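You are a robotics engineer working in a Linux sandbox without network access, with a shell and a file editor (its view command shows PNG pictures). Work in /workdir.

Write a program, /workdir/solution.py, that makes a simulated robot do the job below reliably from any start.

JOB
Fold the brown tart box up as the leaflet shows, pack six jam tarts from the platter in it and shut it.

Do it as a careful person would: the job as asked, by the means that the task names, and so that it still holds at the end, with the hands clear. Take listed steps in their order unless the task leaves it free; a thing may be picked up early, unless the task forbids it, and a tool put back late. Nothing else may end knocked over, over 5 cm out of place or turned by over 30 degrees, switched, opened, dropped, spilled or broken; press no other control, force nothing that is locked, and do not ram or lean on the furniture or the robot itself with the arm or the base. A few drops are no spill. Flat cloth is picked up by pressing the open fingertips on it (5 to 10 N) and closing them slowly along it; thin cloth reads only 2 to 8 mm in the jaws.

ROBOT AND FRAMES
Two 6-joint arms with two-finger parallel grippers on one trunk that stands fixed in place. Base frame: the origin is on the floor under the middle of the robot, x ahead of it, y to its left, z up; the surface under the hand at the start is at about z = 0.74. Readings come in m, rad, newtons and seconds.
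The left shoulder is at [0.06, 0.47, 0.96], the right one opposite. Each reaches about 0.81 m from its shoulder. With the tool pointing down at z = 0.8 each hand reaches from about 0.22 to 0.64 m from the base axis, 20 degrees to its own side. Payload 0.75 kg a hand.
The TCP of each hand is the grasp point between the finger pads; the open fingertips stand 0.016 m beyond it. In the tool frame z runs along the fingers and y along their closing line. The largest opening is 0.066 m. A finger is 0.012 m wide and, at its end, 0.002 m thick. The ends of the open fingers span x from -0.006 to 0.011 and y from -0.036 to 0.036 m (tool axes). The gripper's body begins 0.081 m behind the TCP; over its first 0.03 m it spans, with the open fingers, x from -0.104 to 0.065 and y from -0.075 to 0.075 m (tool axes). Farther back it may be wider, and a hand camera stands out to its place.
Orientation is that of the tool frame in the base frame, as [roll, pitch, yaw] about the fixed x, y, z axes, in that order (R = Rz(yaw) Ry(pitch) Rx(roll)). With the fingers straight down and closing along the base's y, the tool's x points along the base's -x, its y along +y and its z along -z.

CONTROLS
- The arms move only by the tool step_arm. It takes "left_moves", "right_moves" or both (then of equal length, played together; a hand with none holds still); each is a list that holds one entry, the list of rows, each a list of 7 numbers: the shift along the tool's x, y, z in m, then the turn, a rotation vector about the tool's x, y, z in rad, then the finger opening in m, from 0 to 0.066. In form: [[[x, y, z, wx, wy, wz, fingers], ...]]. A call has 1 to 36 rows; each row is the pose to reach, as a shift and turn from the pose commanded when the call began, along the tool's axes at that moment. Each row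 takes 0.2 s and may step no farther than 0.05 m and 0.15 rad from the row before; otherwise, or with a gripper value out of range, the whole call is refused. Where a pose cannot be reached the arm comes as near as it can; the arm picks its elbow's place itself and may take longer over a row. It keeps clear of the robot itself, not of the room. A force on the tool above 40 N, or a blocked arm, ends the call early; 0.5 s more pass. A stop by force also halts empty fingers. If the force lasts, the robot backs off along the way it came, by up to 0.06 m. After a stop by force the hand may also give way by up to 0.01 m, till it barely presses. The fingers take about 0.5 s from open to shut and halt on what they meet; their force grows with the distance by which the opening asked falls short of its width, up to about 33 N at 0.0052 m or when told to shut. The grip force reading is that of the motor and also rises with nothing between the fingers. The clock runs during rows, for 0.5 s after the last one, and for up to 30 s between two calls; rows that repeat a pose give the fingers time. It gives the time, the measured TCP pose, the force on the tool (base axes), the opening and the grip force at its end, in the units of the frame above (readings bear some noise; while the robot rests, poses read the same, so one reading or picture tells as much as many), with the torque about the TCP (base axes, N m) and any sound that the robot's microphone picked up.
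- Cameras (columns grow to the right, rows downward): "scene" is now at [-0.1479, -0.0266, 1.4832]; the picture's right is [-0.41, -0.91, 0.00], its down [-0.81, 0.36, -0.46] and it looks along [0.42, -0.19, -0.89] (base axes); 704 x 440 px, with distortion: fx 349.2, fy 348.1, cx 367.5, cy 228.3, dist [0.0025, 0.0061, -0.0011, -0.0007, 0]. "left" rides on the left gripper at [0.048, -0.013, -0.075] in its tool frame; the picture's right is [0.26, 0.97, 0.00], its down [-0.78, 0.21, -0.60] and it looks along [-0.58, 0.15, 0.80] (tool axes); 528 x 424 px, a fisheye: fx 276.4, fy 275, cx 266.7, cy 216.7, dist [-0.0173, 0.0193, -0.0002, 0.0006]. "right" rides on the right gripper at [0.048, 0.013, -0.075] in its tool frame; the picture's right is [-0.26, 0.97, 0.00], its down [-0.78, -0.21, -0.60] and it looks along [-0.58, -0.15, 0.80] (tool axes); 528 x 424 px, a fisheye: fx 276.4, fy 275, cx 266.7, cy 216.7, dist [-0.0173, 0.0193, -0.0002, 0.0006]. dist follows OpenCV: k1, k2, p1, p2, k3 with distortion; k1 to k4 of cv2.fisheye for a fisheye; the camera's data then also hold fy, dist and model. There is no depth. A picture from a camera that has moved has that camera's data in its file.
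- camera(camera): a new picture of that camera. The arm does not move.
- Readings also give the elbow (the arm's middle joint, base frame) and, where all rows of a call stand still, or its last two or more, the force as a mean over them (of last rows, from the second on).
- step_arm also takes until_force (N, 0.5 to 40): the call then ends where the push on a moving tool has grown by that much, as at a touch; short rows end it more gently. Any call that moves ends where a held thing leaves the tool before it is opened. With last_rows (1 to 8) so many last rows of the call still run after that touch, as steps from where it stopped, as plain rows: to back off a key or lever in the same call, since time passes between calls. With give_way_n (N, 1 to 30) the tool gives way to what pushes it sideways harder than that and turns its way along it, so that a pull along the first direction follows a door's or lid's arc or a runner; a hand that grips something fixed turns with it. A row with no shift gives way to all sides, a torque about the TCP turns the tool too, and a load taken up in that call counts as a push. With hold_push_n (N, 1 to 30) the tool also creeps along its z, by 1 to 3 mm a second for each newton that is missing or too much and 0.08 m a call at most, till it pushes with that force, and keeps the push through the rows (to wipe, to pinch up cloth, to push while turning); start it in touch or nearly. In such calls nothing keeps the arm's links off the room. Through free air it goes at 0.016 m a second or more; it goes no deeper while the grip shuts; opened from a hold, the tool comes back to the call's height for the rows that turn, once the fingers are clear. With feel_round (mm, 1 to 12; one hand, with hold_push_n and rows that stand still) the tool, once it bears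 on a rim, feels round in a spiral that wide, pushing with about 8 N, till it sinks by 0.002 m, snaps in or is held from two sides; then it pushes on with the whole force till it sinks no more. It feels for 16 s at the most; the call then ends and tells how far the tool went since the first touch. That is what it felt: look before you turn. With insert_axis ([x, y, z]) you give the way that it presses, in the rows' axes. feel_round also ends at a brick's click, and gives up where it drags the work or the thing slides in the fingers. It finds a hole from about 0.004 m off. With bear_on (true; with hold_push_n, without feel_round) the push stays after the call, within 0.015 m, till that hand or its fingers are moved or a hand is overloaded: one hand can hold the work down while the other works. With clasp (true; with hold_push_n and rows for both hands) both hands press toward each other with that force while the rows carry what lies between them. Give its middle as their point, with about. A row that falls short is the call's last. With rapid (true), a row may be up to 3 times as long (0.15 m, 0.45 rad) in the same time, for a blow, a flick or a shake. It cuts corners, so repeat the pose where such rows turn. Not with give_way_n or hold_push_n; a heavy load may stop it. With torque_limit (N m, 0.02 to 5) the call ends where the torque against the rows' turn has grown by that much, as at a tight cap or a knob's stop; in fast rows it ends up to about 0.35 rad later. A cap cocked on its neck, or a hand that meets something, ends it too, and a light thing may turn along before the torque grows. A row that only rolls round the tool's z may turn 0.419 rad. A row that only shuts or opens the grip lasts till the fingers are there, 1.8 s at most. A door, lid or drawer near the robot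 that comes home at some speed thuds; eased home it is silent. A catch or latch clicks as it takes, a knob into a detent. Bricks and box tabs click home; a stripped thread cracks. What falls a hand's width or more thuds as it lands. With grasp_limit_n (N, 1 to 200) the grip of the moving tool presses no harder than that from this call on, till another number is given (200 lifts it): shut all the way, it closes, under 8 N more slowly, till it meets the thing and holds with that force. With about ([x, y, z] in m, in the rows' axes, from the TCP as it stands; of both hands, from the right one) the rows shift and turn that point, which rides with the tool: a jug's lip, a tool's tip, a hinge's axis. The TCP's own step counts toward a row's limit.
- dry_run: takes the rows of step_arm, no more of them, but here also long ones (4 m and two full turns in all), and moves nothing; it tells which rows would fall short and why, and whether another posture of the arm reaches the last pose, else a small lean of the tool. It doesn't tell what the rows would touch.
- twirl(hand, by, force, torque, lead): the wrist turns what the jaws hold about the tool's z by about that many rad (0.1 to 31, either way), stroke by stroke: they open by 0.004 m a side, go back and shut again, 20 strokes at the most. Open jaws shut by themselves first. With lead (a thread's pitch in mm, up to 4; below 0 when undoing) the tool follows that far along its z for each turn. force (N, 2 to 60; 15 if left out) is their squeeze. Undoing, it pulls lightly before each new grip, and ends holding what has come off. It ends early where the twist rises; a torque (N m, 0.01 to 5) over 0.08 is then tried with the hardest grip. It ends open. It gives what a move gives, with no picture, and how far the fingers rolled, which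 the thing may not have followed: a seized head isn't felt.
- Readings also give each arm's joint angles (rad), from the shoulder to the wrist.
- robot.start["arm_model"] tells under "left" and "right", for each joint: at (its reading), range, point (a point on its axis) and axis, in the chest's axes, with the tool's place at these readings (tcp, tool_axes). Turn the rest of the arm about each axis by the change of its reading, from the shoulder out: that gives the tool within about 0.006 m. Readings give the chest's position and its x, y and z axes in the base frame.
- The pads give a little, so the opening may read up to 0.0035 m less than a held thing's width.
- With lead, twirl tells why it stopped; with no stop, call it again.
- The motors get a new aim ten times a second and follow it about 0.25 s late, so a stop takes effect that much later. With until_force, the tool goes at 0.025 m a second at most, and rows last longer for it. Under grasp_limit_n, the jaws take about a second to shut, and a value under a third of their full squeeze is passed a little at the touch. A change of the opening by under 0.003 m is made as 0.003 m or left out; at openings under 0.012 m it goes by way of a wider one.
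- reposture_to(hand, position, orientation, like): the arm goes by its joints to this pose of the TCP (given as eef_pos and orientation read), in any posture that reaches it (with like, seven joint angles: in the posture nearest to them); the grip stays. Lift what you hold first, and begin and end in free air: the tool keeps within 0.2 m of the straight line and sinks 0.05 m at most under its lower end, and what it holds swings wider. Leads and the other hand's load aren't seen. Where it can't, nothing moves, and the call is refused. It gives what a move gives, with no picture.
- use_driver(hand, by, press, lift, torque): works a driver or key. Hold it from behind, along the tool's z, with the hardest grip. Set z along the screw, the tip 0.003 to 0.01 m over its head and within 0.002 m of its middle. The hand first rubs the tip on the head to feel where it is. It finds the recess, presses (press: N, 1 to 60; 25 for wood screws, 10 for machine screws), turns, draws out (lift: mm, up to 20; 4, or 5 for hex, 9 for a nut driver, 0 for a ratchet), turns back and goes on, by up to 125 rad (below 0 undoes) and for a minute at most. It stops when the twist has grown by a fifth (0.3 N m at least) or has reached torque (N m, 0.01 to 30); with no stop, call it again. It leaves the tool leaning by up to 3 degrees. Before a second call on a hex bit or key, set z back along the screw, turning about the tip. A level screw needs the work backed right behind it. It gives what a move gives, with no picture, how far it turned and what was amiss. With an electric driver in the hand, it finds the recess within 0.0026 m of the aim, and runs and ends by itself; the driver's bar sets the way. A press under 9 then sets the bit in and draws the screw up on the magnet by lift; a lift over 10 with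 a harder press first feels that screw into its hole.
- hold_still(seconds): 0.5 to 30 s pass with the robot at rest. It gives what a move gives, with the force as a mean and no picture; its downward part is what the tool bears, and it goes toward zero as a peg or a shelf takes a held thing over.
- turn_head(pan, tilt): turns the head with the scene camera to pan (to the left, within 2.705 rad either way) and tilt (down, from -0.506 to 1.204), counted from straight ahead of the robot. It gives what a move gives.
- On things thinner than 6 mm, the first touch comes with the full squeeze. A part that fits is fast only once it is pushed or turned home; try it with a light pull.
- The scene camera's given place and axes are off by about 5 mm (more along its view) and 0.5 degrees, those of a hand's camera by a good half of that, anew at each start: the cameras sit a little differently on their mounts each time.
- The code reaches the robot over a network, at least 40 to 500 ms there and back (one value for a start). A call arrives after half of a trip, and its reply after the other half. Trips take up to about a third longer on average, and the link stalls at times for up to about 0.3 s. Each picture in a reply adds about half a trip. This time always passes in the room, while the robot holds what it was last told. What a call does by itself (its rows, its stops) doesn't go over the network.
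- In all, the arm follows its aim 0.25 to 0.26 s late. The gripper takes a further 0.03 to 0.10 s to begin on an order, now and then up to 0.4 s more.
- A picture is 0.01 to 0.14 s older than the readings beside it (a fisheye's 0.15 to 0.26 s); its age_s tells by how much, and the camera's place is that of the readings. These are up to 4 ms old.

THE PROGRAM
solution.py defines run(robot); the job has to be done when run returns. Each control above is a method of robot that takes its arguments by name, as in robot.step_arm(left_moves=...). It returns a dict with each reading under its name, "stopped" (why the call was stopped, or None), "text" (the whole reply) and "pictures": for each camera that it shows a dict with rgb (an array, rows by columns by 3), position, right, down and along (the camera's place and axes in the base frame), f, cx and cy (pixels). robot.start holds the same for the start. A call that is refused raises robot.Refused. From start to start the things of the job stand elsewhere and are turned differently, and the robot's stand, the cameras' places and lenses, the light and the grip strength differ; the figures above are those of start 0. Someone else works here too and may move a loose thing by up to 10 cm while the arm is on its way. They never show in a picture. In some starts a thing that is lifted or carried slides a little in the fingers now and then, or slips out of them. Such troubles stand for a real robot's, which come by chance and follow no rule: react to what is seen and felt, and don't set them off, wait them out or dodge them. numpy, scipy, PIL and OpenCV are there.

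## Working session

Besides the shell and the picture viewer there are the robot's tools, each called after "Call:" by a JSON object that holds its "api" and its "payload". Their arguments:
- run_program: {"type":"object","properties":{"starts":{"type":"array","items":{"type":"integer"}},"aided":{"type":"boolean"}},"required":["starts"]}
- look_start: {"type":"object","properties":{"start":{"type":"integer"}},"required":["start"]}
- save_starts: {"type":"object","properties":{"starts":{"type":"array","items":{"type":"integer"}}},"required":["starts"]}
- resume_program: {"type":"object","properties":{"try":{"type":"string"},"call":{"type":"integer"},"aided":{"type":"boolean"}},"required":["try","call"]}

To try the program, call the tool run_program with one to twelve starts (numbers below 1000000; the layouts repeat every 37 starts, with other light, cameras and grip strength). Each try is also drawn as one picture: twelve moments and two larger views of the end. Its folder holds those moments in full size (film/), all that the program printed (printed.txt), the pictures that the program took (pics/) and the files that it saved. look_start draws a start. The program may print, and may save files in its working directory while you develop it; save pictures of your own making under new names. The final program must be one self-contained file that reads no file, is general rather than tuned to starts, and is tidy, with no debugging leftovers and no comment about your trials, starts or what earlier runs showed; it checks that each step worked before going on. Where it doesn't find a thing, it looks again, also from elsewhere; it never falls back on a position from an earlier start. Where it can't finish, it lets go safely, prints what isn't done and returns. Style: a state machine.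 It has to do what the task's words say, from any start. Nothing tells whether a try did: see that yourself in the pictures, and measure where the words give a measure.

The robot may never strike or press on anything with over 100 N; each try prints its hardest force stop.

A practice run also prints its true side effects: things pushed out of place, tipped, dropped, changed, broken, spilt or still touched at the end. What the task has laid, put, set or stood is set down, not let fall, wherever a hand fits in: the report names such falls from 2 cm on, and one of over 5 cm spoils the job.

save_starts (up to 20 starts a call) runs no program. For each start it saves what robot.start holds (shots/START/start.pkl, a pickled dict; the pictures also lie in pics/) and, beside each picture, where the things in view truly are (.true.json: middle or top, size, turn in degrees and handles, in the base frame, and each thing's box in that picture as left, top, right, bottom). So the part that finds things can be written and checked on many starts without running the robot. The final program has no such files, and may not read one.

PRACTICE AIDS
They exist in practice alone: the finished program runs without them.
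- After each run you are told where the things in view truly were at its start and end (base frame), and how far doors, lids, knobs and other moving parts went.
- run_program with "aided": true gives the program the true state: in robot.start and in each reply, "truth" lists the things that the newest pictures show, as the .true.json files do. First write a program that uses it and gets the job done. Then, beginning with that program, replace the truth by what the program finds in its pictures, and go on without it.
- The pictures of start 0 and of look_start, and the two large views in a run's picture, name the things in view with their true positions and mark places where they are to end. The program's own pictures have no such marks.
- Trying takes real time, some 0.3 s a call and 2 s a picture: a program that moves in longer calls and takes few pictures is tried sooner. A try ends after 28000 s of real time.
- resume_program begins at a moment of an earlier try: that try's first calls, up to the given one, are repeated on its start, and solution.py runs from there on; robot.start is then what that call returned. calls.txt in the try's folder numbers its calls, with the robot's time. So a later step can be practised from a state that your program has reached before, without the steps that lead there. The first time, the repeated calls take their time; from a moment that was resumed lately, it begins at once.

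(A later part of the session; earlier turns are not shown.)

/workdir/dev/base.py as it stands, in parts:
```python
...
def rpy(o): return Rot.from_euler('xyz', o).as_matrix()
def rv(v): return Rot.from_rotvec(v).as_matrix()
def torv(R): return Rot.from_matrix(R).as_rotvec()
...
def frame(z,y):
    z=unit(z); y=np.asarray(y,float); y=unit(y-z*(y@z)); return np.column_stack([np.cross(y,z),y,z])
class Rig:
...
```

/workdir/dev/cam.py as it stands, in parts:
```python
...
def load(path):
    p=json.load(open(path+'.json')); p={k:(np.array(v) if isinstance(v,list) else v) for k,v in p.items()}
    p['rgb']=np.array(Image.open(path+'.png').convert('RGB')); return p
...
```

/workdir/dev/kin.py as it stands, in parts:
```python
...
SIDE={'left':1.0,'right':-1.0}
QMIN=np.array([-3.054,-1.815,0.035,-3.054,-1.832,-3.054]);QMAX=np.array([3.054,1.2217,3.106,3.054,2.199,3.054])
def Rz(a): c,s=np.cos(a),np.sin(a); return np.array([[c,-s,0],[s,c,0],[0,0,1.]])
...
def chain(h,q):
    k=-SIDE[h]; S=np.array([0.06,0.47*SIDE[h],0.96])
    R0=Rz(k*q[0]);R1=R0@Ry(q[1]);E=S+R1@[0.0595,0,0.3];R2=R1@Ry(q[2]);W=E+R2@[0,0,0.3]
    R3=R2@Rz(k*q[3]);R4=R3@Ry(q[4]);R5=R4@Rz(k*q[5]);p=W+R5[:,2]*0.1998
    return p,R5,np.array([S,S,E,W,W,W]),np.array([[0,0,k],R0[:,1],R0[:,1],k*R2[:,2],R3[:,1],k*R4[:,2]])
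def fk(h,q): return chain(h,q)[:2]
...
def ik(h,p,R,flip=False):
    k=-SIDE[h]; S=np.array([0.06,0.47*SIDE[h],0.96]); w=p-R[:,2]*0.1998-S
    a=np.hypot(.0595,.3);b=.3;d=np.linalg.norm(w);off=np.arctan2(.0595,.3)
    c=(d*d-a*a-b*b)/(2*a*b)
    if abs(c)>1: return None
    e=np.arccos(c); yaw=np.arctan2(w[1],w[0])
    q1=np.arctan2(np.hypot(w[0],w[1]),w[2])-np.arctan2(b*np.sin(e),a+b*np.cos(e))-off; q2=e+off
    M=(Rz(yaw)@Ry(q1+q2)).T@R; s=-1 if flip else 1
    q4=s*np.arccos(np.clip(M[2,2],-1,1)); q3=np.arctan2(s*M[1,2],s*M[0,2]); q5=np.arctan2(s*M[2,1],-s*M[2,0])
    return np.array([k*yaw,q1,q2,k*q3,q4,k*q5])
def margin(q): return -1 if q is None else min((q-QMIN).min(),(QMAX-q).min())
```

Call:
{"api": "run_program", "payload": {"starts": [1]}}

```text
start 1: the program ran to its end; ended at 86 s after 86 calls; force stops 1, the hardest at 42 N; side effects: none; picture: runs/008_start1/film.png
truly, at the start (base frame, m): brown tart box middle [0.371, -0.089, 0.741], turned 180.0 degrees; jam tart middle [0.399, 0.244, 0.761], turned 151.0 degrees; brown tart box inside top [0.371, -0.091, 0.743], turned 180.0 degrees; jam tart middle [0.421, 0.16, 0.761], turned -172.0 degrees; jam tart middle [0.511, 0.187, 0.761], turned 111.0 degrees; jam tart middle [0.59, 0.213, 0.761], turned 153.0 degrees; jam tart middle [0.57, 0.294, 0.761], turned 141.0 degrees; jam tart middle [0.482, 0.27, 0.761], turned 128.0 degrees; platter middle [0.496, 0.228, 0.745], turned 107.0 degrees; brown tart box right side middle [0.253, -0.089, 0.741], turned to 0.0 degrees (shut 90.0, open 0.0); brown tart box right front ear middle [0.254, 0.037, 0.741], turned to 0.0 degrees (shut 90.0, open 0.0); brown tart box front wall middle [0.372, 0.034, 0.741], turned to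 -0.0 degrees (shut 90.0, open 0.0); brown tart box inner wall middle [0.372, 0.084, 0.741], turned to 0.0 degrees (shut 90.0, open 0.0); brown tart box wall top middle [0.372, 0.059, 0.741], turned to 0.0 degrees (shut 90.0, open 0.0); brown tart box right back ear middle [0.253, -0.211, 0.741], turned to 0.0 degrees (shut 90.0, open 0.0); brown tart box back wall middle [0.371, -0.212, 0.741], turned to -0.0 degrees (shut 90.0, open 0.0)
truly, at the end (base frame, m): brown tart box middle [0.371, -0.089, 0.741], turned 180.0 degrees; jam tart middle [0.399, 0.244, 0.761], turned 151.0 degrees; brown tart box inside top [0.371, -0.091, 0.743], turned 180.0 degrees; jam tart middle [0.421, 0.16, 0.761], turned -172.0 degrees; jam tart middle [0.511, 0.187, 0.761], turned 111.0 degrees; jam tart middle [0.59, 0.213, 0.761], turned 153.0 degrees; jam tart middle [0.57, 0.294, 0.761], turned 141.0 degrees; jam tart middle [0.482, 0.27, 0.761], turned 128.0 degrees; brown tart box lid flap middle [0.37, -0.444, 0.741], turned to 0.0 degrees (shut 90.0, open 0.0); brown tart box left lid wing middle [0.479, -0.334, 0.741], turned to 0.0 degrees (shut 90.0, open 0.0); brown tart box lid middle [0.371, -0.33, 0.741], turned to 0.0 degrees (shut 90.0, open 0.0); platter middle [0.496, 0.228, 0.745], turned 107.0 degrees; brown tart box right lid wing middle [0.262, -0.333, 0.741], turned to 0.0 degrees (shut 90.0, open 0.0); brown tart box inner wall middle [0.372, 0.084, 0.741], turned to 0.0 degrees (shut 90.0, open 0.0); brown tart box wall top middle [0.372, 0.059, 0.741], turned to 0.0 degrees (shut 90.0, open 0.0); brown tart box front wall middle [0.372, 0.034, 0.741], turned to -0.0 degrees (shut 90.0, open 0.0)
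truly, parts that move: brown tart box right side turns from 90 (shut) to 0 (open) degrees: 0 at the start, 0 to 0 on the way, 0 at the end; brown tart box right front ear turns from 90 (shut) to 0 (open) degrees: 0 at the start, 0 to 0 on the way, 0 at the end; brown tart box front wall turns from 90 (shut) to 0 (open) degrees: -0 at the start, -0 to -0 on the way, -0 at the end; brown tart box inner wall turns from 90 (shut) to 0 (open) degrees: 0 at the start, 0 to 0 on the way, 0 at the end; brown tart box wall top turns from 90 (shut) to 0 (open) degrees: 0 at the start, 0 to 0 on the way, 0 at the end; brown tart box right back ear turns from 90 (shut) to 0 (open) degrees: 0 at the start, 0 to 0 on the way, 0 at the end; brown tart box back wall turns from 90 (shut) to 0 (open) degrees: -0 at the start, -0 to -0 on the way, -0 at the end; brown tart box lid flap turns from 90 (shut) to 0 (open) degrees: 0 at the start, 0 to 0 on the way, 0 at the end
```

```bash
cd /workdir; python3 - <<'EOF'
import sys,pickle,glob;sys.path.insert(0,'dev')
from kin import *
np.set_printoptions(precision=1,suppress=True,linewidth=200)
log=pickle.load(open(sorted(glob.glob('runs/*/log.pkl'))[-1],'rb'))
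for l in log:
    if l['tag'][:1]=='1': continue
    print(l['tag'],(l['meas'][0]-[.45,-.62,.85 if l['tag'][:1]!='z' else .756])*1e3,np.degrees(l['q']-ik('right',*l['cmd'])),np.array(l['f']),l['stop'] or '')
print(log[1]['t'],log[5]['t'],log[6]['t'])
EOF
```

```text
 [-4.6  3.5 -3.9] [-0.4  0.1  0.8  1.4  0.2 -1. ] [-3.3  1.9 -0.1] 
hold [-3.7  3.1 -3.8] [-0.4  0.2  0.5  1.4  0.2 -1.1] [-3.7  1.3  0. ] 
hold [-3.5  2.9 -3.7] [-0.4  0.2  0.5  1.4  0.2 -1.1] [-2.8  1.7 -0.1] 
hold [-3.2  2.8 -3.7] [-0.4  0.2  0.4  1.4  0.2 -1.1] [-2.7  1.6  0.8] 
0 2 [-2.7  2.8 -4.5] [-0.5  0.2  0.8  1.4 -0.  -1.2] [-2.6  1.4 -0.2] 
0 4 [-0.7  2.  -5.1] [-0.6  0.3  0.9  1.4 -0.1 -1.3] [-3.2 -0.5  0.1] 
0 6 [ 0.8  1.3 -6.1] [-0.7  0.4  0.9  1.4 -0.3 -1.4] [-3.8  0.1  0.8] 
0 8 [ 2.3  1.4 -6.1] [-0.7  0.1  1.1  1.4 -0.2 -1.4] [-3.1  0.6 -0.3] 
0 10 [ 4.4  1.1 -5.7] [-0.8  0.2  1.   1.4 -0.1 -1.3] [-3.   1.2  0.1] 
0 12 [ 6.4  3.1 -5.8] [-0.5  0.2  1.2  1.4 -0.3 -1.1] [-3.2  1.2  0.8] 
0 10 [ 6.6  3.1 -5.8] [-0.4  0.5  0.6  1.4 -0.1 -1. ] [-1.6  0.   0.8] 
0 8 [ 7.4  2.5 -5.8] [-0.3  0.8  0.1  1.5 -0.1 -0.9] [ 2.1 -0.7  0.6] 
0 6 [ 5.5  3.5 -7.8] [-0.2  1.1  0.1  1.5 -0.1 -0.9] [ 2.6 -0.6 -0.1] 
0 4 [ 3.3  3.9 -9.7] [-0.1  1.4 -0.   1.5 -0.1 -0.8] [ 1.8 -1.5 -0.3] 
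0 2 [  0.7   5.2 -12.3] [ 0.   1.6  0.1  1.5 -0.1 -0.7] [ 3.5 -1.6 -1. ] 
0 0 [ -0.7   5.8 -12.6] [ 0.1  1.8 -0.1  1.5 -0.1 -0.7] [ 3.7 -1.2 -1.2] 
0 -2 [ -2.7   6.6 -12.5] [ 0.2  1.7  0.   1.5 -0.  -0.6] [ 3.5 -0.4 -1.9] 
0 -4 [ -4.4   6.9 -12.8] [ 0.2  1.8 -0.1  1.5 -0.1 -0.7] [ 4.3 -0.8 -0.9] 
0 -6 [ -6.7   7.5 -12.1] [ 0.3  1.6  0.1  1.5 -0.2 -0.7] [ 4.  -1.8 -0.5] 
0 -8 [ -8.6   7.1 -12.1] [ 0.4  1.7  0.1  1.5 -0.1 -0.7] [ 4.4 -0.6 -1.3] 
0 -6 [ -8.9   6.7 -12.1] [ 0.1  1.4  0.5  1.5 -0.3 -0.8] [ 0.8  0.4 -1. ] 
0 -4 [ -9.2   6.9 -12. ] [ 0.   1.1  1.   1.5 -0.4 -0.9] [-0.6  1.2 -1.6] 
0 -2 [-7.1  6.1 -9.9] [-0.1  0.8  1.   1.5 -0.3 -1. ] [-1.6  0.2 -0.8] 
0 0 [-4.5  5.  -8.1] [-0.2  0.5  1.   1.5 -0.5 -1.1] [-3.1  0.6 -0.4] 
2 2 [-2.7  3.  -7.5] [-0.4  1.1  0.4  1.5 -0.3 -1.1] [ 1.1 -0.4 -0.5] 
2 4 [-3.3  3.2 -7.5] [-0.4  1.3  0.6  1.5 -0.5 -1.1] [ 0.8 -0.6 -2. ] 
2 6 [-4.2  3.7 -7.3] [-0.4  1.5  0.7  1.5 -0.4 -1.1] [ 0.5 -0.9 -1.5] 
2 8 [-5.1  4.2 -7. ] [-0.4  1.7  0.8  1.5 -0.4 -1.1] [ 1.  -1.1 -1.8] 
2 10 [-5.9  4.4 -6.4] [-0.4  1.9  0.8  1.5 -0.5 -1.1] [ 0.2 -0.1 -3. ] 
2 12 [-6.3  4.6 -4.2] [-0.4  1.7  0.9  1.5 -0.4 -1.1] [-0.4 -0.4 -1.4] 
2 10 [-5.8  4.5 -3.9] [-0.4  1.5  0.7  1.5 -0.1 -1.1] [ 0.5 -0.1 -1.8] 
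2 8 [-4.6  4.1 -4. ] [-0.4  1.3  0.6  1.5 -0.1 -1.1] [-1.1  0.3 -0.8] 
2 6 [-3.5  3.8 -4. ] [-0.3  1.1  0.4  1.5 -0.1 -1.1] [ 1.1  0.5 -0.5] 
2 4 [-2.3  3.3 -3.9] [-0.3  0.9  0.3  1.5 -0.2 -1.1] [ 0.4 -0.9 -0.2] 
2 2 [-1.2  3.  -4.2] [-0.3  0.7  0.2  1.5 -0.1 -1.1] [ 0.7 -0.4  0. ] 
2 0 [-0.8  2.9 -4.3] [-0.3  0.4  0.2  1.5 -0.1 -1.1] [ 1.2 -1.1  0.9] 
2 -2 [ 0.2  2.5 -4.8] [-0.3  0.3  0.1  1.5 -0.1 -1.1] [0.5 0.2 1.2] 
2 -4 [ 0.2  2.6 -6.8] [-0.3  0.4 -0.   1.5  0.1 -1.1] [-0.5  0.5  1.2] 
2 -6 [ 0.5  2.8 -8.9] [-0.3  0.4 -0.   1.5 -0.1 -1.1] [ 0.6 -0.6  2.1] 
2 -8 [  0.5   2.6 -10.5] [-0.3  0.4 -0.1  1.5  0.  -1.1] [-0.2 -0.3  1.4] 
2 -6 [  0.2   2.8 -10.7] [-0.3  0.6 -0.   1.5 -0.2 -1.1] [-0.8 -1.4  1.1] 
2 -4 [ -0.5   3.2 -10.7] [-0.3  0.9  0.2  1.5 -0.3 -1.1] [ 2.4 -0.8  0. ] 
2 -2 [ -1.7   3.7 -10.7] [-0.3  1.1  0.3  1.5 -0.2 -1.1] [ 0.8 -0.6 -0.4] 
2 0 [ -3.    4.  -10.8] [-0.3  1.2  0.4  1.5 -0.2 -1.1] [-1.1  0.4 -0.5] 
z 0.8 [ 0.6  3.  41.9] [-0.2  0.3 -0.   1.6 -0.  -1.1] [ 0.  -0.2  1.4] 
z 0.78 [ 0.8  3.2 20.4] [-0.2  0.6 -0.1  1.7 -0.1 -1.1] [ 0.5 -1.3  0.9] 
z 0.77 [ 0.9  3.3 10.8] [-0.2  0.6 -0.2  1.7 -0.1 -1.1] [ 0.2 -0.8  2.2] 
z 0.765 [1.1 3.4 6.1] [-0.   0.5 -0.1  1.8 -0.1 -1.1] [ 1.1 -0.7  1.3] 
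z 0.76 [0.1 3.8 0.3] [-0.   0.6 -0.1  1.8 -0.  -1.1] [-0.1  0.1  1.4] 
z 0.755 [ 0.2  3.8 -1.3] [-0.   0.1 -0.1  1.8  0.5 -1.1] [-2.7 -1.5  6.2] 
z 0.75 [ 0.4  3.7 -1.7] [-0.  -0.6  0.   1.7  1.  -1.1] [-5.7 -0.4 18.5] 
z 0.745 [ 0.5  3.7 -2.3] [-0.  -1.3  0.1  1.7  1.5 -1.1] [-10.4   2.3  27.2] 
z 0.74 [ 0.6  3.6 -2.5] [-0.  -1.9  0.1  1.7  2.1 -1.1] [-15.6   3.2  34.6] 
z 0.735 [ 0.9  2.8 -0.9] [-0.3 -2.8  0.1  1.9  2.8 -1.1] [-1.1  0.1  0.3] stopped in row 1 (right hand): the force on the tool passed its limit at 42 N (the readings are from after the stop); the commanded pose is now the measured one
z 0.73 [ 1.3  2.7 -1.2] [-0.3 -3.4  0.2  1.9  3.2 -1.1] [-2.1 -0.2  5.9] 
z 0.725 [ 1.5  2.1 -1.7] [-0.3 -4.2  0.3  1.9  3.8 -1.1] [-6.9  1.3 15.8] 
z 0.73 [ 1.4  2.  -1.7] [-0.3 -3.4  0.2  1.9  3.2 -1.1] [-4.6  1.4 12.3] 
z 0.735 [ 1.3  2.1 -1.4] [-0.3 -2.7  0.1  1.9  2.6 -1.1] [ 1.5 -0.1  4.4] 
z 0.74 [-0.7  2.9 -1. ] [-0.3 -2.  -0.   1.9  2.7 -1.1] [ 1.3  0.  -0.8] 
z 0.745 [-1.6  3.7  2.4] [-0.3 -1.8 -0.1  1.9  2.8 -1.1] [ 2.6 -0.9 -2.2] 
z 0.75 [-1.6  3.6  7.4] [-0.3 -1.8 -0.1  1.9  2.9 -1.1] [ 2.9 -1.1 -2. ] 
z 0.755 [-2.5  4.  12.3] [-0.3 -1.8 -0.1  1.9  3.  -1.1] [ 2.1 -0.5 -2.3] 
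z 0.76 [-2.5  4.  16.7] [-0.3 -1.7 -0.1  1.9  3.  -1.1] [ 1.5 -0.5 -3.3] 
z 0.765 [-2.2  3.9 21.3] [-0.3 -1.6 -0.1  1.9  2.8 -1.1] [ 2.1 -0.8 -2.3] 
z 0.77 [-3.1  4.1 26.4] [-0.3 -1.6 -0.1  1.9  2.9 -1.3] [ 2.2 -1.1 -1.6] 
z 0.78 [-4.2  4.5 35.2] [-0.3 -1.5 -0.1  1.8  3.2 -1.3] [-0.6 -0.2 -1.7] 
5.8 11.5 12.4
```

```bash
cd /workdir; cat > /tmp/lag.py <<'EOF'
import sys,pickle,glob;sys.path.insert(0,'/workdir/dev')
from kin import *
from base import rpy,rv,torv
from scipy.optimize import least_squares
np.set_printoptions(precision=2,suppress=True,linewidth=200)
def grav(h,q):
    p,R,P,A=chain(h,q);ms=[(.8,(P[1]+P[2])/2,1),(.9,P[2]*.4+P[3]*.6,2),(.9,P[3]+R[:,2]*.09,5)]
    return np.array([sum(np.cross(c-P[j],[0,0,-9.8*m])@A[j] for m,c,k in ms if k>=j) for j in range(6)])
for st in (1,8):
  s,log=pickle.load(open(f'/workdir/runs/007_start{st}/log.pkl','rb'))
  for h in('right','left'):
    L=[l for l in log if l['h']==h];p0=np.array(s[h+'_eef_pos']);R0=rpy(s[h+'_orientation'])
    S=[];U=[]
    for i,l in enumerate(L):
        if 'sg' in l: S.append(-l['sg']*np.ones(6));U.append(l)
        elif i:
            a,b=L[i-1]['cmd'],l['cmd'];qa=ik(h,b[0]+.1*(a[0]-b[0]),b[1]@rv(.1*torv(b[1].T@a[1])))
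            if qa is None: continue
            S.append(np.tanh((ik(h,*b)-qa)/.005));U.append(l)
    S=np.array(S);G=np.array([grav(h,l['q']) for l in U])
    def lag(x): return np.array([l['q']-ik(h,p0+x[:3]+rv(x[3:6])@(l['cmd'][0]-p0),rv(x[3:6])@l['cmd'][1]) for l in U])
    def f(x): return np.r_[np.degrees(lag(x)-G*x[6:12]+S*(x[12:18]+x[18:24]*abs(G))).ravel(),x[:3]*20,x[6:12]*10,x[18:24]*10]
    r=least_squares(f,np.zeros(24),loss='soft_l1',f_scale=.2);x=r.x
    print(st,h,'init',x[:3]*1e3,np.degrees(x[3:6]),'nominal',np.degrees(torv(np.diag([-1,1,-1.])@R0.T)))
    print('  sag',np.degrees(x[6:12]),'band',np.degrees(x[12:18]),'band/g',np.degrees(x[18:]),'res',r.fun[:-15].reshape(-1,6).std(0),'G',G.mean(0))
EOF
python3 /tmp/lag.py
```

```text
Traceback (most recent call last):
  File "/tmp/lag.py", line 23, in <module>
    r=least_squares(f,np.zeros(24),loss='soft_l1',f_scale=.2);x=r.x
  File "/tmp/lag.py", line 22, in f
    def f(x): return np.r_[np.degrees(lag(x)-G*x[6:12]+S*(x[12:18]+x[18:24]*abs(G))).ravel(),x[:3]*20,x[6:12]*10,x[18:24]*10]
                                      ~~~^^^
  File "/tmp/lag.py", line 21, in lag
    def lag(x): return np.array([l['q']-ik(h,p0+x[:3]+rv(x[3:6])@(l['cmd'][0]-p0),rv(x[3:6])@l['cmd'][1]) for l in U])
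                                 ~~~~~~^~~~~~~~~~~~~~~~~~~~~~~~~~~~~~~~~~~~~~~~~~~~~~~~~~~~~~~~~~~~~~~~~~
TypeError: unsupported operand type(s) for -: 'float' and 'NoneType'
```

```bash
cd /workdir; sed -i 's/    if abs(c)>1: return None/    c=np.clip(c,-1,1)/; s/QMIN=np.array(\[-3.054,-1.815,0.035/QMIN=np.array([-3.054,-1.815,0.25/' dev/kin.py; python3 /tmp/lag.py
```

```text
1 right init [ 0.21 -0.68 13.96] [ 1.39 -0.83  0.01] nominal [ 1.07 -0.68 -0.38]
  sag [ 0.    0.19  0.2   0.78  0.93 -0.  ] band [ 0.21 -0.25  0.17  0.24  0.11  0.33] band/g [ 0.    0.14  0.06 -0.24  0.13  0.  ] res [0.19 0.28 0.43 0.16 0.32 0.24] G [ 0.    7.28  3.23 -0.14 -0.23 -0.  ]
1 left init [ 1.47 -0.9   5.55] [-0.31 -0.76 -0.13] nominal [-0.72 -0.97  0.21]
  sag [ 0.    0.12  0.08  0.31  0.34 -0.  ] band [ 0.16 -0.91 -2.49  0.2   0.03  0.34] band/g [ 0.    0.17  0.77 -0.1   0.37  0.  ] res [0.18 0.3  0.43 0.16 0.25 0.22] G [ 0.    9.55  3.97 -0.12 -0.   -0.  ]
8 right init [-0.5  -0.6  10.23] [ 1.08 -0.56  0.06] nominal [ 1.13 -0.8  -0.39]
  sag [-0.    0.16 -0.01  0.23  0.1   0.  ] band [ 0.15 -0.02  1.55  0.2   0.1   0.24] band/g [ 0.    0.08 -0.34 -0.12  0.34  0.  ] res [0.16 0.24 0.4  0.15 0.28 0.22] G [ 0.    8.06  3.49  0.   -0.17  0.  ]
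8 left init [ 1.85 -1.03  4.43] [-0.57 -0.91 -0.02] nominal [-0.72 -1.03  0.1 ]
  sag [ 0.    0.12  0.17  0.65  0.26 -0.  ] band [ 0.13  0.44 -1.85  0.22  0.17  0.35] band/g [ 0.    0.04  0.58 -0.18 -0.08  0.  ] res [0.11 0.42 0.57 0.17 0.33 0.24] G [ 0.    9.86  4.13 -0.1   0.09 -0.  ]
```

```bash
cd /workdir; cat > solution.py <<'EOF'
import sys;sys.path.insert(0,'/workdir/dev')
from base import *
from kin import *
def run(robot):
    g=Rig(robot);log=[];rng=np.random.default_rng(2)
    D=frame([0,0,-1],[0,1,0]);Q={}
    for h in SIDE:
        p=[.36,.25*SIDE[h],1.0]
        g.last=robot.reposture_to(hand=h,position=p,orientation=[np.pi,0,np.pi]);g.cmd[h]=(np.array(p),D);Q[h]=ik(h,np.array(p),D)
        print(g.last['clock'],g.last[h+'_eef_pos'],g.last[h+'_orientation'])
    def move(N,hold=0):
        n=int(np.ceil(max(np.abs(N[h]-Q[h]).max() for h in SIDE)/.045));n=max(n,1);a={}
        for h in SIDE:
            p0,R0=fk(h,Q[h]);rows=[]
            for k in range(1,n+1):
                p,R=fk(h,Q[h]+(N[h]-Q[h])*k/n);rows.append([*(R0.T@(p-p0)),*torv(R0.T@R),.03])
            a[h+'_moves']=[np.array(rows+[rows[-1]]*hold).tolist()]
        r=robot.step_arm(**a)
        for h in SIDE:
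            log.append(dict(h=h,qc=N[h].copy(),q=np.delete(r[h+'_joint angles'],2),f=r[h+'_ft_force'],tq=r[h+'_torque'],t=r['clock'],hold=hold,n=n));Q[h]=N[h].copy()
        if r['stopped'] or 'reach' in r['text']: print(r['text'])
    for i in range(22):
        N={}
        for h in SIDE:
            while 1:
                X=np.array([rng.uniform(.28,.55),rng.uniform(.14,.4)*SIDE[h],rng.uniform(.87,.95)])
                R=rv([rng.uniform(-.5,.5),rng.uniform(-.5,.5),0])@Rz(rng.uniform(-1,1))@D;q=ik(h,X,R)
                if margin(q)>.2 and q[4]>.4 and np.abs(q-Q[h]).max()<1: break
            N[h]=q
        move(N)
        for k in range(4): move({h:Q[h]+rng.normal(size=6)*rng.choice([.008,.02,.03]) for h in SIDE},hold=rng.choice([0,0,3]))
    pickle.dump(log,open('log.pkl','wb'))
EOF
```

```text
(no output)
```

Call:
{"api": "run_program", "payload": {"starts": [1,25]}}

```text
start 1: the program ran to its end; ended at 200 s after 112 calls; force stops 0; side effects: none; picture: runs/009_start1/film.png
truly, at the start (base frame, m): brown tart box middle [0.371, -0.089, 0.741], turned 180.0 degrees; jam tart middle [0.399, 0.244, 0.761], turned 151.0 degrees; brown tart box inside top [0.371, -0.091, 0.743], turned 180.0 degrees; jam tart middle [0.421, 0.16, 0.761], turned -172.0 degrees; jam tart middle [0.511, 0.187, 0.761], turned 111.0 degrees; jam tart middle [0.59, 0.213, 0.761], turned 153.0 degrees; jam tart middle [0.57, 0.294, 0.761], turned 141.0 degrees; jam tart middle [0.482, 0.27, 0.761], turned 128.0 degrees; platter middle [0.496, 0.228, 0.745], turned 107.0 degrees; brown tart box right side middle [0.253, -0.089, 0.741], turned to 0.0 degrees (shut 90.0, open 0.0); brown tart box right front ear middle [0.254, 0.037, 0.741],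 turned to 0.0 degrees (shut 90.0, open 0.0); brown tart box front wall middle [0.372, 0.034, 0.741], turned to -0.0 degrees (shut 90.0, open 0.0); brown tart box inner wall middle [0.372, 0.084, 0.741], turned to 0.0 degrees (shut 90.0, open 0.0); brown tart box wall top middle [0.372, 0.059, 0.741], turned to 0.0 degrees (shut 90.0, open 0.0); brown tart box right back ear middle [0.253, -0.211, 0.741], turned to 0.0 degrees (shut 90.0, open 0.0); brown tart box back wall middle [0.371, -0.212, 0.741], turned to -0.0 degrees (shut 90.0, open 0.0)
truly, at the end (base frame, m): brown tart box middle [0.371, -0.089, 0.741], turned 180.0 degrees; jam tart middle [0.399, 0.244, 0.761], turned 151.0 degrees; brown tart box inside top [0.371, -0.091, 0.743], turned 180.0 degrees; jam tart middle [0.421, 0.16, 0.761], turned -172.0 degrees; jam tart middle [0.511, 0.187, 0.761], turned 111.0 degrees; jam tart middle [0.59, 0.213, 0.761], turned 153.0 degrees; jam tart middle [0.57, 0.294, 0.761], turned 141.0 degrees; jam tart middle [0.482, 0.27, 0.761], turned 128.0 degrees; brown tart box back wall middle [0.371, -0.212, 0.741], turned to -0.0 degrees (shut 90.0, open 0.0); brown tart box right back ear middle [0.253, -0.211, 0.741], turned to 0.0 degrees (shut 90.0, open 0.0); platter middle [0.496, 0.228, 0.745], turned 107.0 degrees; brown tart box lid middle [0.371, -0.33, 0.741], turned to 0.0 degrees (shut 90.0, open 0.0); brown tart box right lid wing middle [0.262, -0.333, 0.741], turned to 0.0 degrees (shut 90.0, open 0.0); brown tart box inner wall middle [0.372, 0.084, 0.741], turned to 0.0 degrees (shut 90.0, open 0.0); brown tart box wall top middle [0.372, 0.059, 0.741], turned to 0.0 degrees (shut 90.0, open 0.0); brown tart box right side middle [0.253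, -0.089, 0.741], turned to 0.0 degrees (shut 90.0, open 0.0)
truly, parts that move: brown tart box right side turns from 90 (shut) to 0 (open) degrees: 0 at the start, 0 to 0 on the way, 0 at the end; brown tart box right front ear turns from 90 (shut) to 0 (open) degrees: 0 at the start, 0 to 0 on the way, 0 at the end; brown tart box front wall turns from 90 (shut) to 0 (open) degrees: -0 at the start, -0 to -0 on the way, -0 at the end; brown tart box inner wall turns from 90 (shut) to 0 (open) degrees: 0 at the start, 0 to 0 on the way, 0 at the end; brown tart box wall top turns from 90 (shut) to 0 (open) degrees: 0 at the start, 0 to 0 on the way, 0 at the end; brown tart box right back ear turns from 90 (shut) to 0 (open) degrees: 0 at the start, 0 to 0 on the way, 0 at the end; brown tart box back wall turns from 90 (shut) to 0 (open) degrees: -0 at the start, -0 to -0 on the way, -0 at the end; brown tart box left front ear turns from 90 (shut) to 0 (open) degrees: 0 at the start, 0 to 0 on the way, 0 at the end
1.1 [0.3608, 0.2508, 0.991] [3.128, -0.019, 3.136]
2.9 [0.3586, -0.248, 0.9904] [-3.126, -0.024, -3.14]

start 25: the program ran to its end; ended at 198 s after 112 calls; force stops 0; side effects: none; picture: runs/009_start25/film.png
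truly, at the start (base frame, m): brown tart box middle [0.36, -0.2, 0.742], turned -177.0 degrees; jam tart middle [0.348, 0.124, 0.761], turned 48.0 degrees; brown tart box inside top [0.36, -0.201, 0.743], turned -177.0 degrees; jam tart middle [0.407, 0.065, 0.761], turned 90.0 degrees; jam tart middle [0.283, 0.192, 0.761], turned 125.0 degrees; jam tart middle [0.348, 0.249, 0.761], turned 88.0 degrees; jam tart middle [0.408, 0.187, 0.761], turned 65.0 degrees; jam tart middle [0.47, 0.12, 0.761], turned 78.0 degrees; brown tart box front wall middle [0.353, -0.076, 0.741], turned to 0.0 degrees (shut 90.0, open 0.0); brown tart box wall top middle [0.351, -0.052, 0.741], turned to -0.0 degrees (shut 90.0, open 0.0); platter middle [0.377, 0.156, 0.745], turned 44.0 degrees; brown tart box inner wall middle [0.35, -0.027, 0.741], turned to 0.0 degrees (shut 90.0, open 0.0); brown tart box right front ear middle [0.235, -0.081, 0.741], turned to 0.0 degrees (shut 90.0, open 0.0); brown tart box left front ear middle [0.471, -0.068, 0.741], turned to 0.0 degrees (shut 90.0, open 0.0); brown tart box right side middle [0.242, -0.206, 0.742], turned to 0.0 degrees (shut 90.0, open 0.0); brown tart box left side middle [0.478, -0.193, 0.742], turned to 0.0 degrees (shut 90.0, open 0.0)
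truly, at the end (base frame, m): brown tart box middle [0.36, -0.2, 0.742], turned -177.0 degrees; jam tart middle [0.348, 0.124, 0.761], turned 48.0 degrees; brown tart box inside top [0.36, -0.201, 0.743], turned -177.0 degrees; jam tart middle [0.407, 0.065, 0.761], turned 90.0 degrees; jam tart middle [0.283, 0.192, 0.761], turned 125.0 degrees; jam tart middle [0.348, 0.249, 0.761], turned 88.0 degrees; jam tart middle [0.408, 0.187, 0.761], turned 65.0 degrees; jam tart middle [0.47, 0.12, 0.761], turned 78.0 degrees; platter middle [0.377, 0.156, 0.745], turned 44.0 degrees; brown tart box right side middle [0.242, -0.206, 0.742], turned to 0.0 degrees (shut 90.0, open 0.0); brown tart box back wall middle [0.366, -0.323, 0.742], turned to -0.0 degrees (shut 90.0, open 0.0); brown tart box right back ear middle [0.248, -0.328, 0.742], turned to 0.0 degrees (shut 90.0, open 0.0); brown tart box front wall middle [0.353, -0.076, 0.741], turned to 0.0 degrees (shut 90.0, open 0.0); brown tart box left side middle [0.478, -0.193, 0.742], turned to 0.0 degrees (shut 90.0, open 0.0); brown tart box right front ear middle [0.235, -0.081, 0.741], turned to 0.0 degrees (shut 90.0, open 0.0); brown tart box wall top middle [0.351, -0.052, 0.741], turned to -0.0 degrees (shut 90.0, open 0.0)
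truly, parts that move: brown tart box front wall turns from 90 (shut) to 0 (open) degrees: 0 at the start, 0 to 0 on the way, 0 at the end; brown tart box wall top turns from 90 (shut) to 0 (open) degrees: -0 at the start, -0 to -0 on the way, -0 at the end; brown tart box inner wall turns from 90 (shut) to 0 (open) degrees: 0 at the start, 0 to 0 on the way, 0 at the end; brown tart box right front ear turns from 90 (shut) to 0 (open) degrees: 0 at the start, 0 to 0 on the way, 0 at the end; brown tart box left front ear turns from 90 (shut) to 0 (open) degrees: 0 at the start, 0 to 0 on the way, 0 at the end; brown tart box right side turns from 90 (shut) to 0 (open) degrees: 0 at the start, 0 to 0 on the way, 0 at the end; brown tart box left side turns from 90 (shut) to 0 (open) degrees: 0 at the start, 0 to 0 on the way, 0 at the end; brown tart box back wall turns from 90 (shut) to 0 (open) degrees: -0 at the start, -0 to -0 on the way, -0 at the end
1.2 [0.3597, 0.2486, 0.9906] [3.126, -0.019, 3.14]
2.6 [0.3587, -0.2483, 0.9902] [-3.127, -0.023, -3.138]
```

```bash
cd /workdir; cat > /tmp/lag2.py <<'EOF'
import sys,pickle,glob;sys.path.insert(0,'/workdir/dev')
from kin import *
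from scipy.optimize import least_squares
np.set_printoptions(precision=2,suppress=True,linewidth=200)
def grav(h,q):
    p,R,P,A=chain(h,q);ms=[(.8,(P[1]+P[2])/2,1),(.9,P[2]*.4+P[3]*.6,2),(.9,P[3]+R[:,2]*.09,5)]
    return np.array([sum(np.cross(c-P[j],[0,0,-9.8*m])@A[j] for m,c,k in ms if k>=j) for j in range(6)])
for f in sorted(glob.glob('/workdir/runs/009*/log.pkl')):
  log=pickle.load(open(f,'rb'))
  for h in SIDE:
    L=[l for l in log if l['h']==h];QC=np.degrees([l['qc'] for l in L]);Q=np.degrees([l['q'] for l in L]);G=np.array([grav(h,l['q']) for l in L])
    print(f[-20:],h)
    for j in range(6):
        def pred(x):
            c=QC[1:,j]+x[0]+x[1]*G[1:,j];b=x[2]+x[3]*abs(G[1:,j]);d=Q[:-1,j]-c
            return c+np.clip(d,-b,b)*(1-x[4]*(abs(d)<b))
        r=least_squares(lambda x:np.r_[pred(x)-Q[1:,j],x[0]*.3,x[3]*.5,x[1]*.1],[0,.1,.3,0,0],loss='soft_l1',f_scale=.1)
        print('  ',j,r.x,'rms',r.fun[:-3].std().round(3),'G',G[:,j].mean().round(2),G[:,j].std().round(2))
EOF
python3 /tmp/lag2.py
```

```text
s/009_start1/log.pkl left
   0 [ 0.03 -0.    0.22  0.    0.02] rms 0.145 G 0.0 0.0
   1 [-0.07  0.15  0.2   0.07  0.15] rms 0.123 G 6.73 1.32
   2 [-0.26  0.21  0.32  0.04  0.16] rms 0.177 G 3.7 0.2
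   3 [0.04 0.7  0.13 0.14 1.02] rms 0.143 G 0.04 0.2
   4 [0.1  0.64 0.11 0.1  1.12] rms 0.187 G -0.06 0.19
   5 [-0.05  0.07  0.3  -0.    0.31] rms 0.206 G -0.0 0.0
s/009_start1/log.pkl right
   0 [-0.02 -0.    0.34  0.    0.15] rms 0.128 G 0.0 0.0
   1 [-0.16  0.17  0.29  0.06  0.15] rms 0.181 G 6.91 1.51
   2 [ 1.18 -0.2   0.28  0.05  0.2 ] rms 0.24 G 3.68 0.27
   3 [0.04 0.5  0.13 0.14 0.57] rms 0.201 G -0.07 0.18
   4 [ 0.08  0.49  0.11 -0.04  1.82] rms 0.193 G -0.12 0.23
   5 [-0.08 -0.    0.31  0.    0.23] rms 0.241 G -0.0 0.0
/009_start25/log.pkl left
   0 [-0.04 -0.    0.28  0.    0.05] rms 0.092 G 0.0 0.0
   1 [0.   0.14 0.27 0.06 0.09] rms 0.115 G 6.73 1.32
   2 [0.15 0.09 0.03 0.1  0.13] rms 0.19 G 3.7 0.2
   3 [ 0.03  0.61  0.16 -0.04 -0.18] rms 0.16 G 0.04 0.2
   4 [ 0.08  0.42  0.2  -0.3   0.2 ] rms 0.174 G -0.06 0.19
   5 [-0.09  0.    0.26  0.    0.15] rms 0.193 G -0.0 0.0
/009_start25/log.pkl right
   0 [-0.03  0.    0.34  0.   -0.02] rms 0.108 G 0.0 0.0
   1 [0.11 0.13 0.07 0.08 0.07] rms 0.122 G 6.91 1.5
   2 [ 0.14  0.07  0.79 -0.1   0.28] rms 0.16 G 3.68 0.27
   3 [ 0.04  0.76  0.13 -0.01  0.09] rms 0.174 G -0.07 0.18
   4 [0.09 0.46 0.14 0.03 0.25] rms 0.179 G -0.12 0.23
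   5 [-0.06  0.    0.27  0.    0.65] rms 0.235 G 0.0 0.0
```

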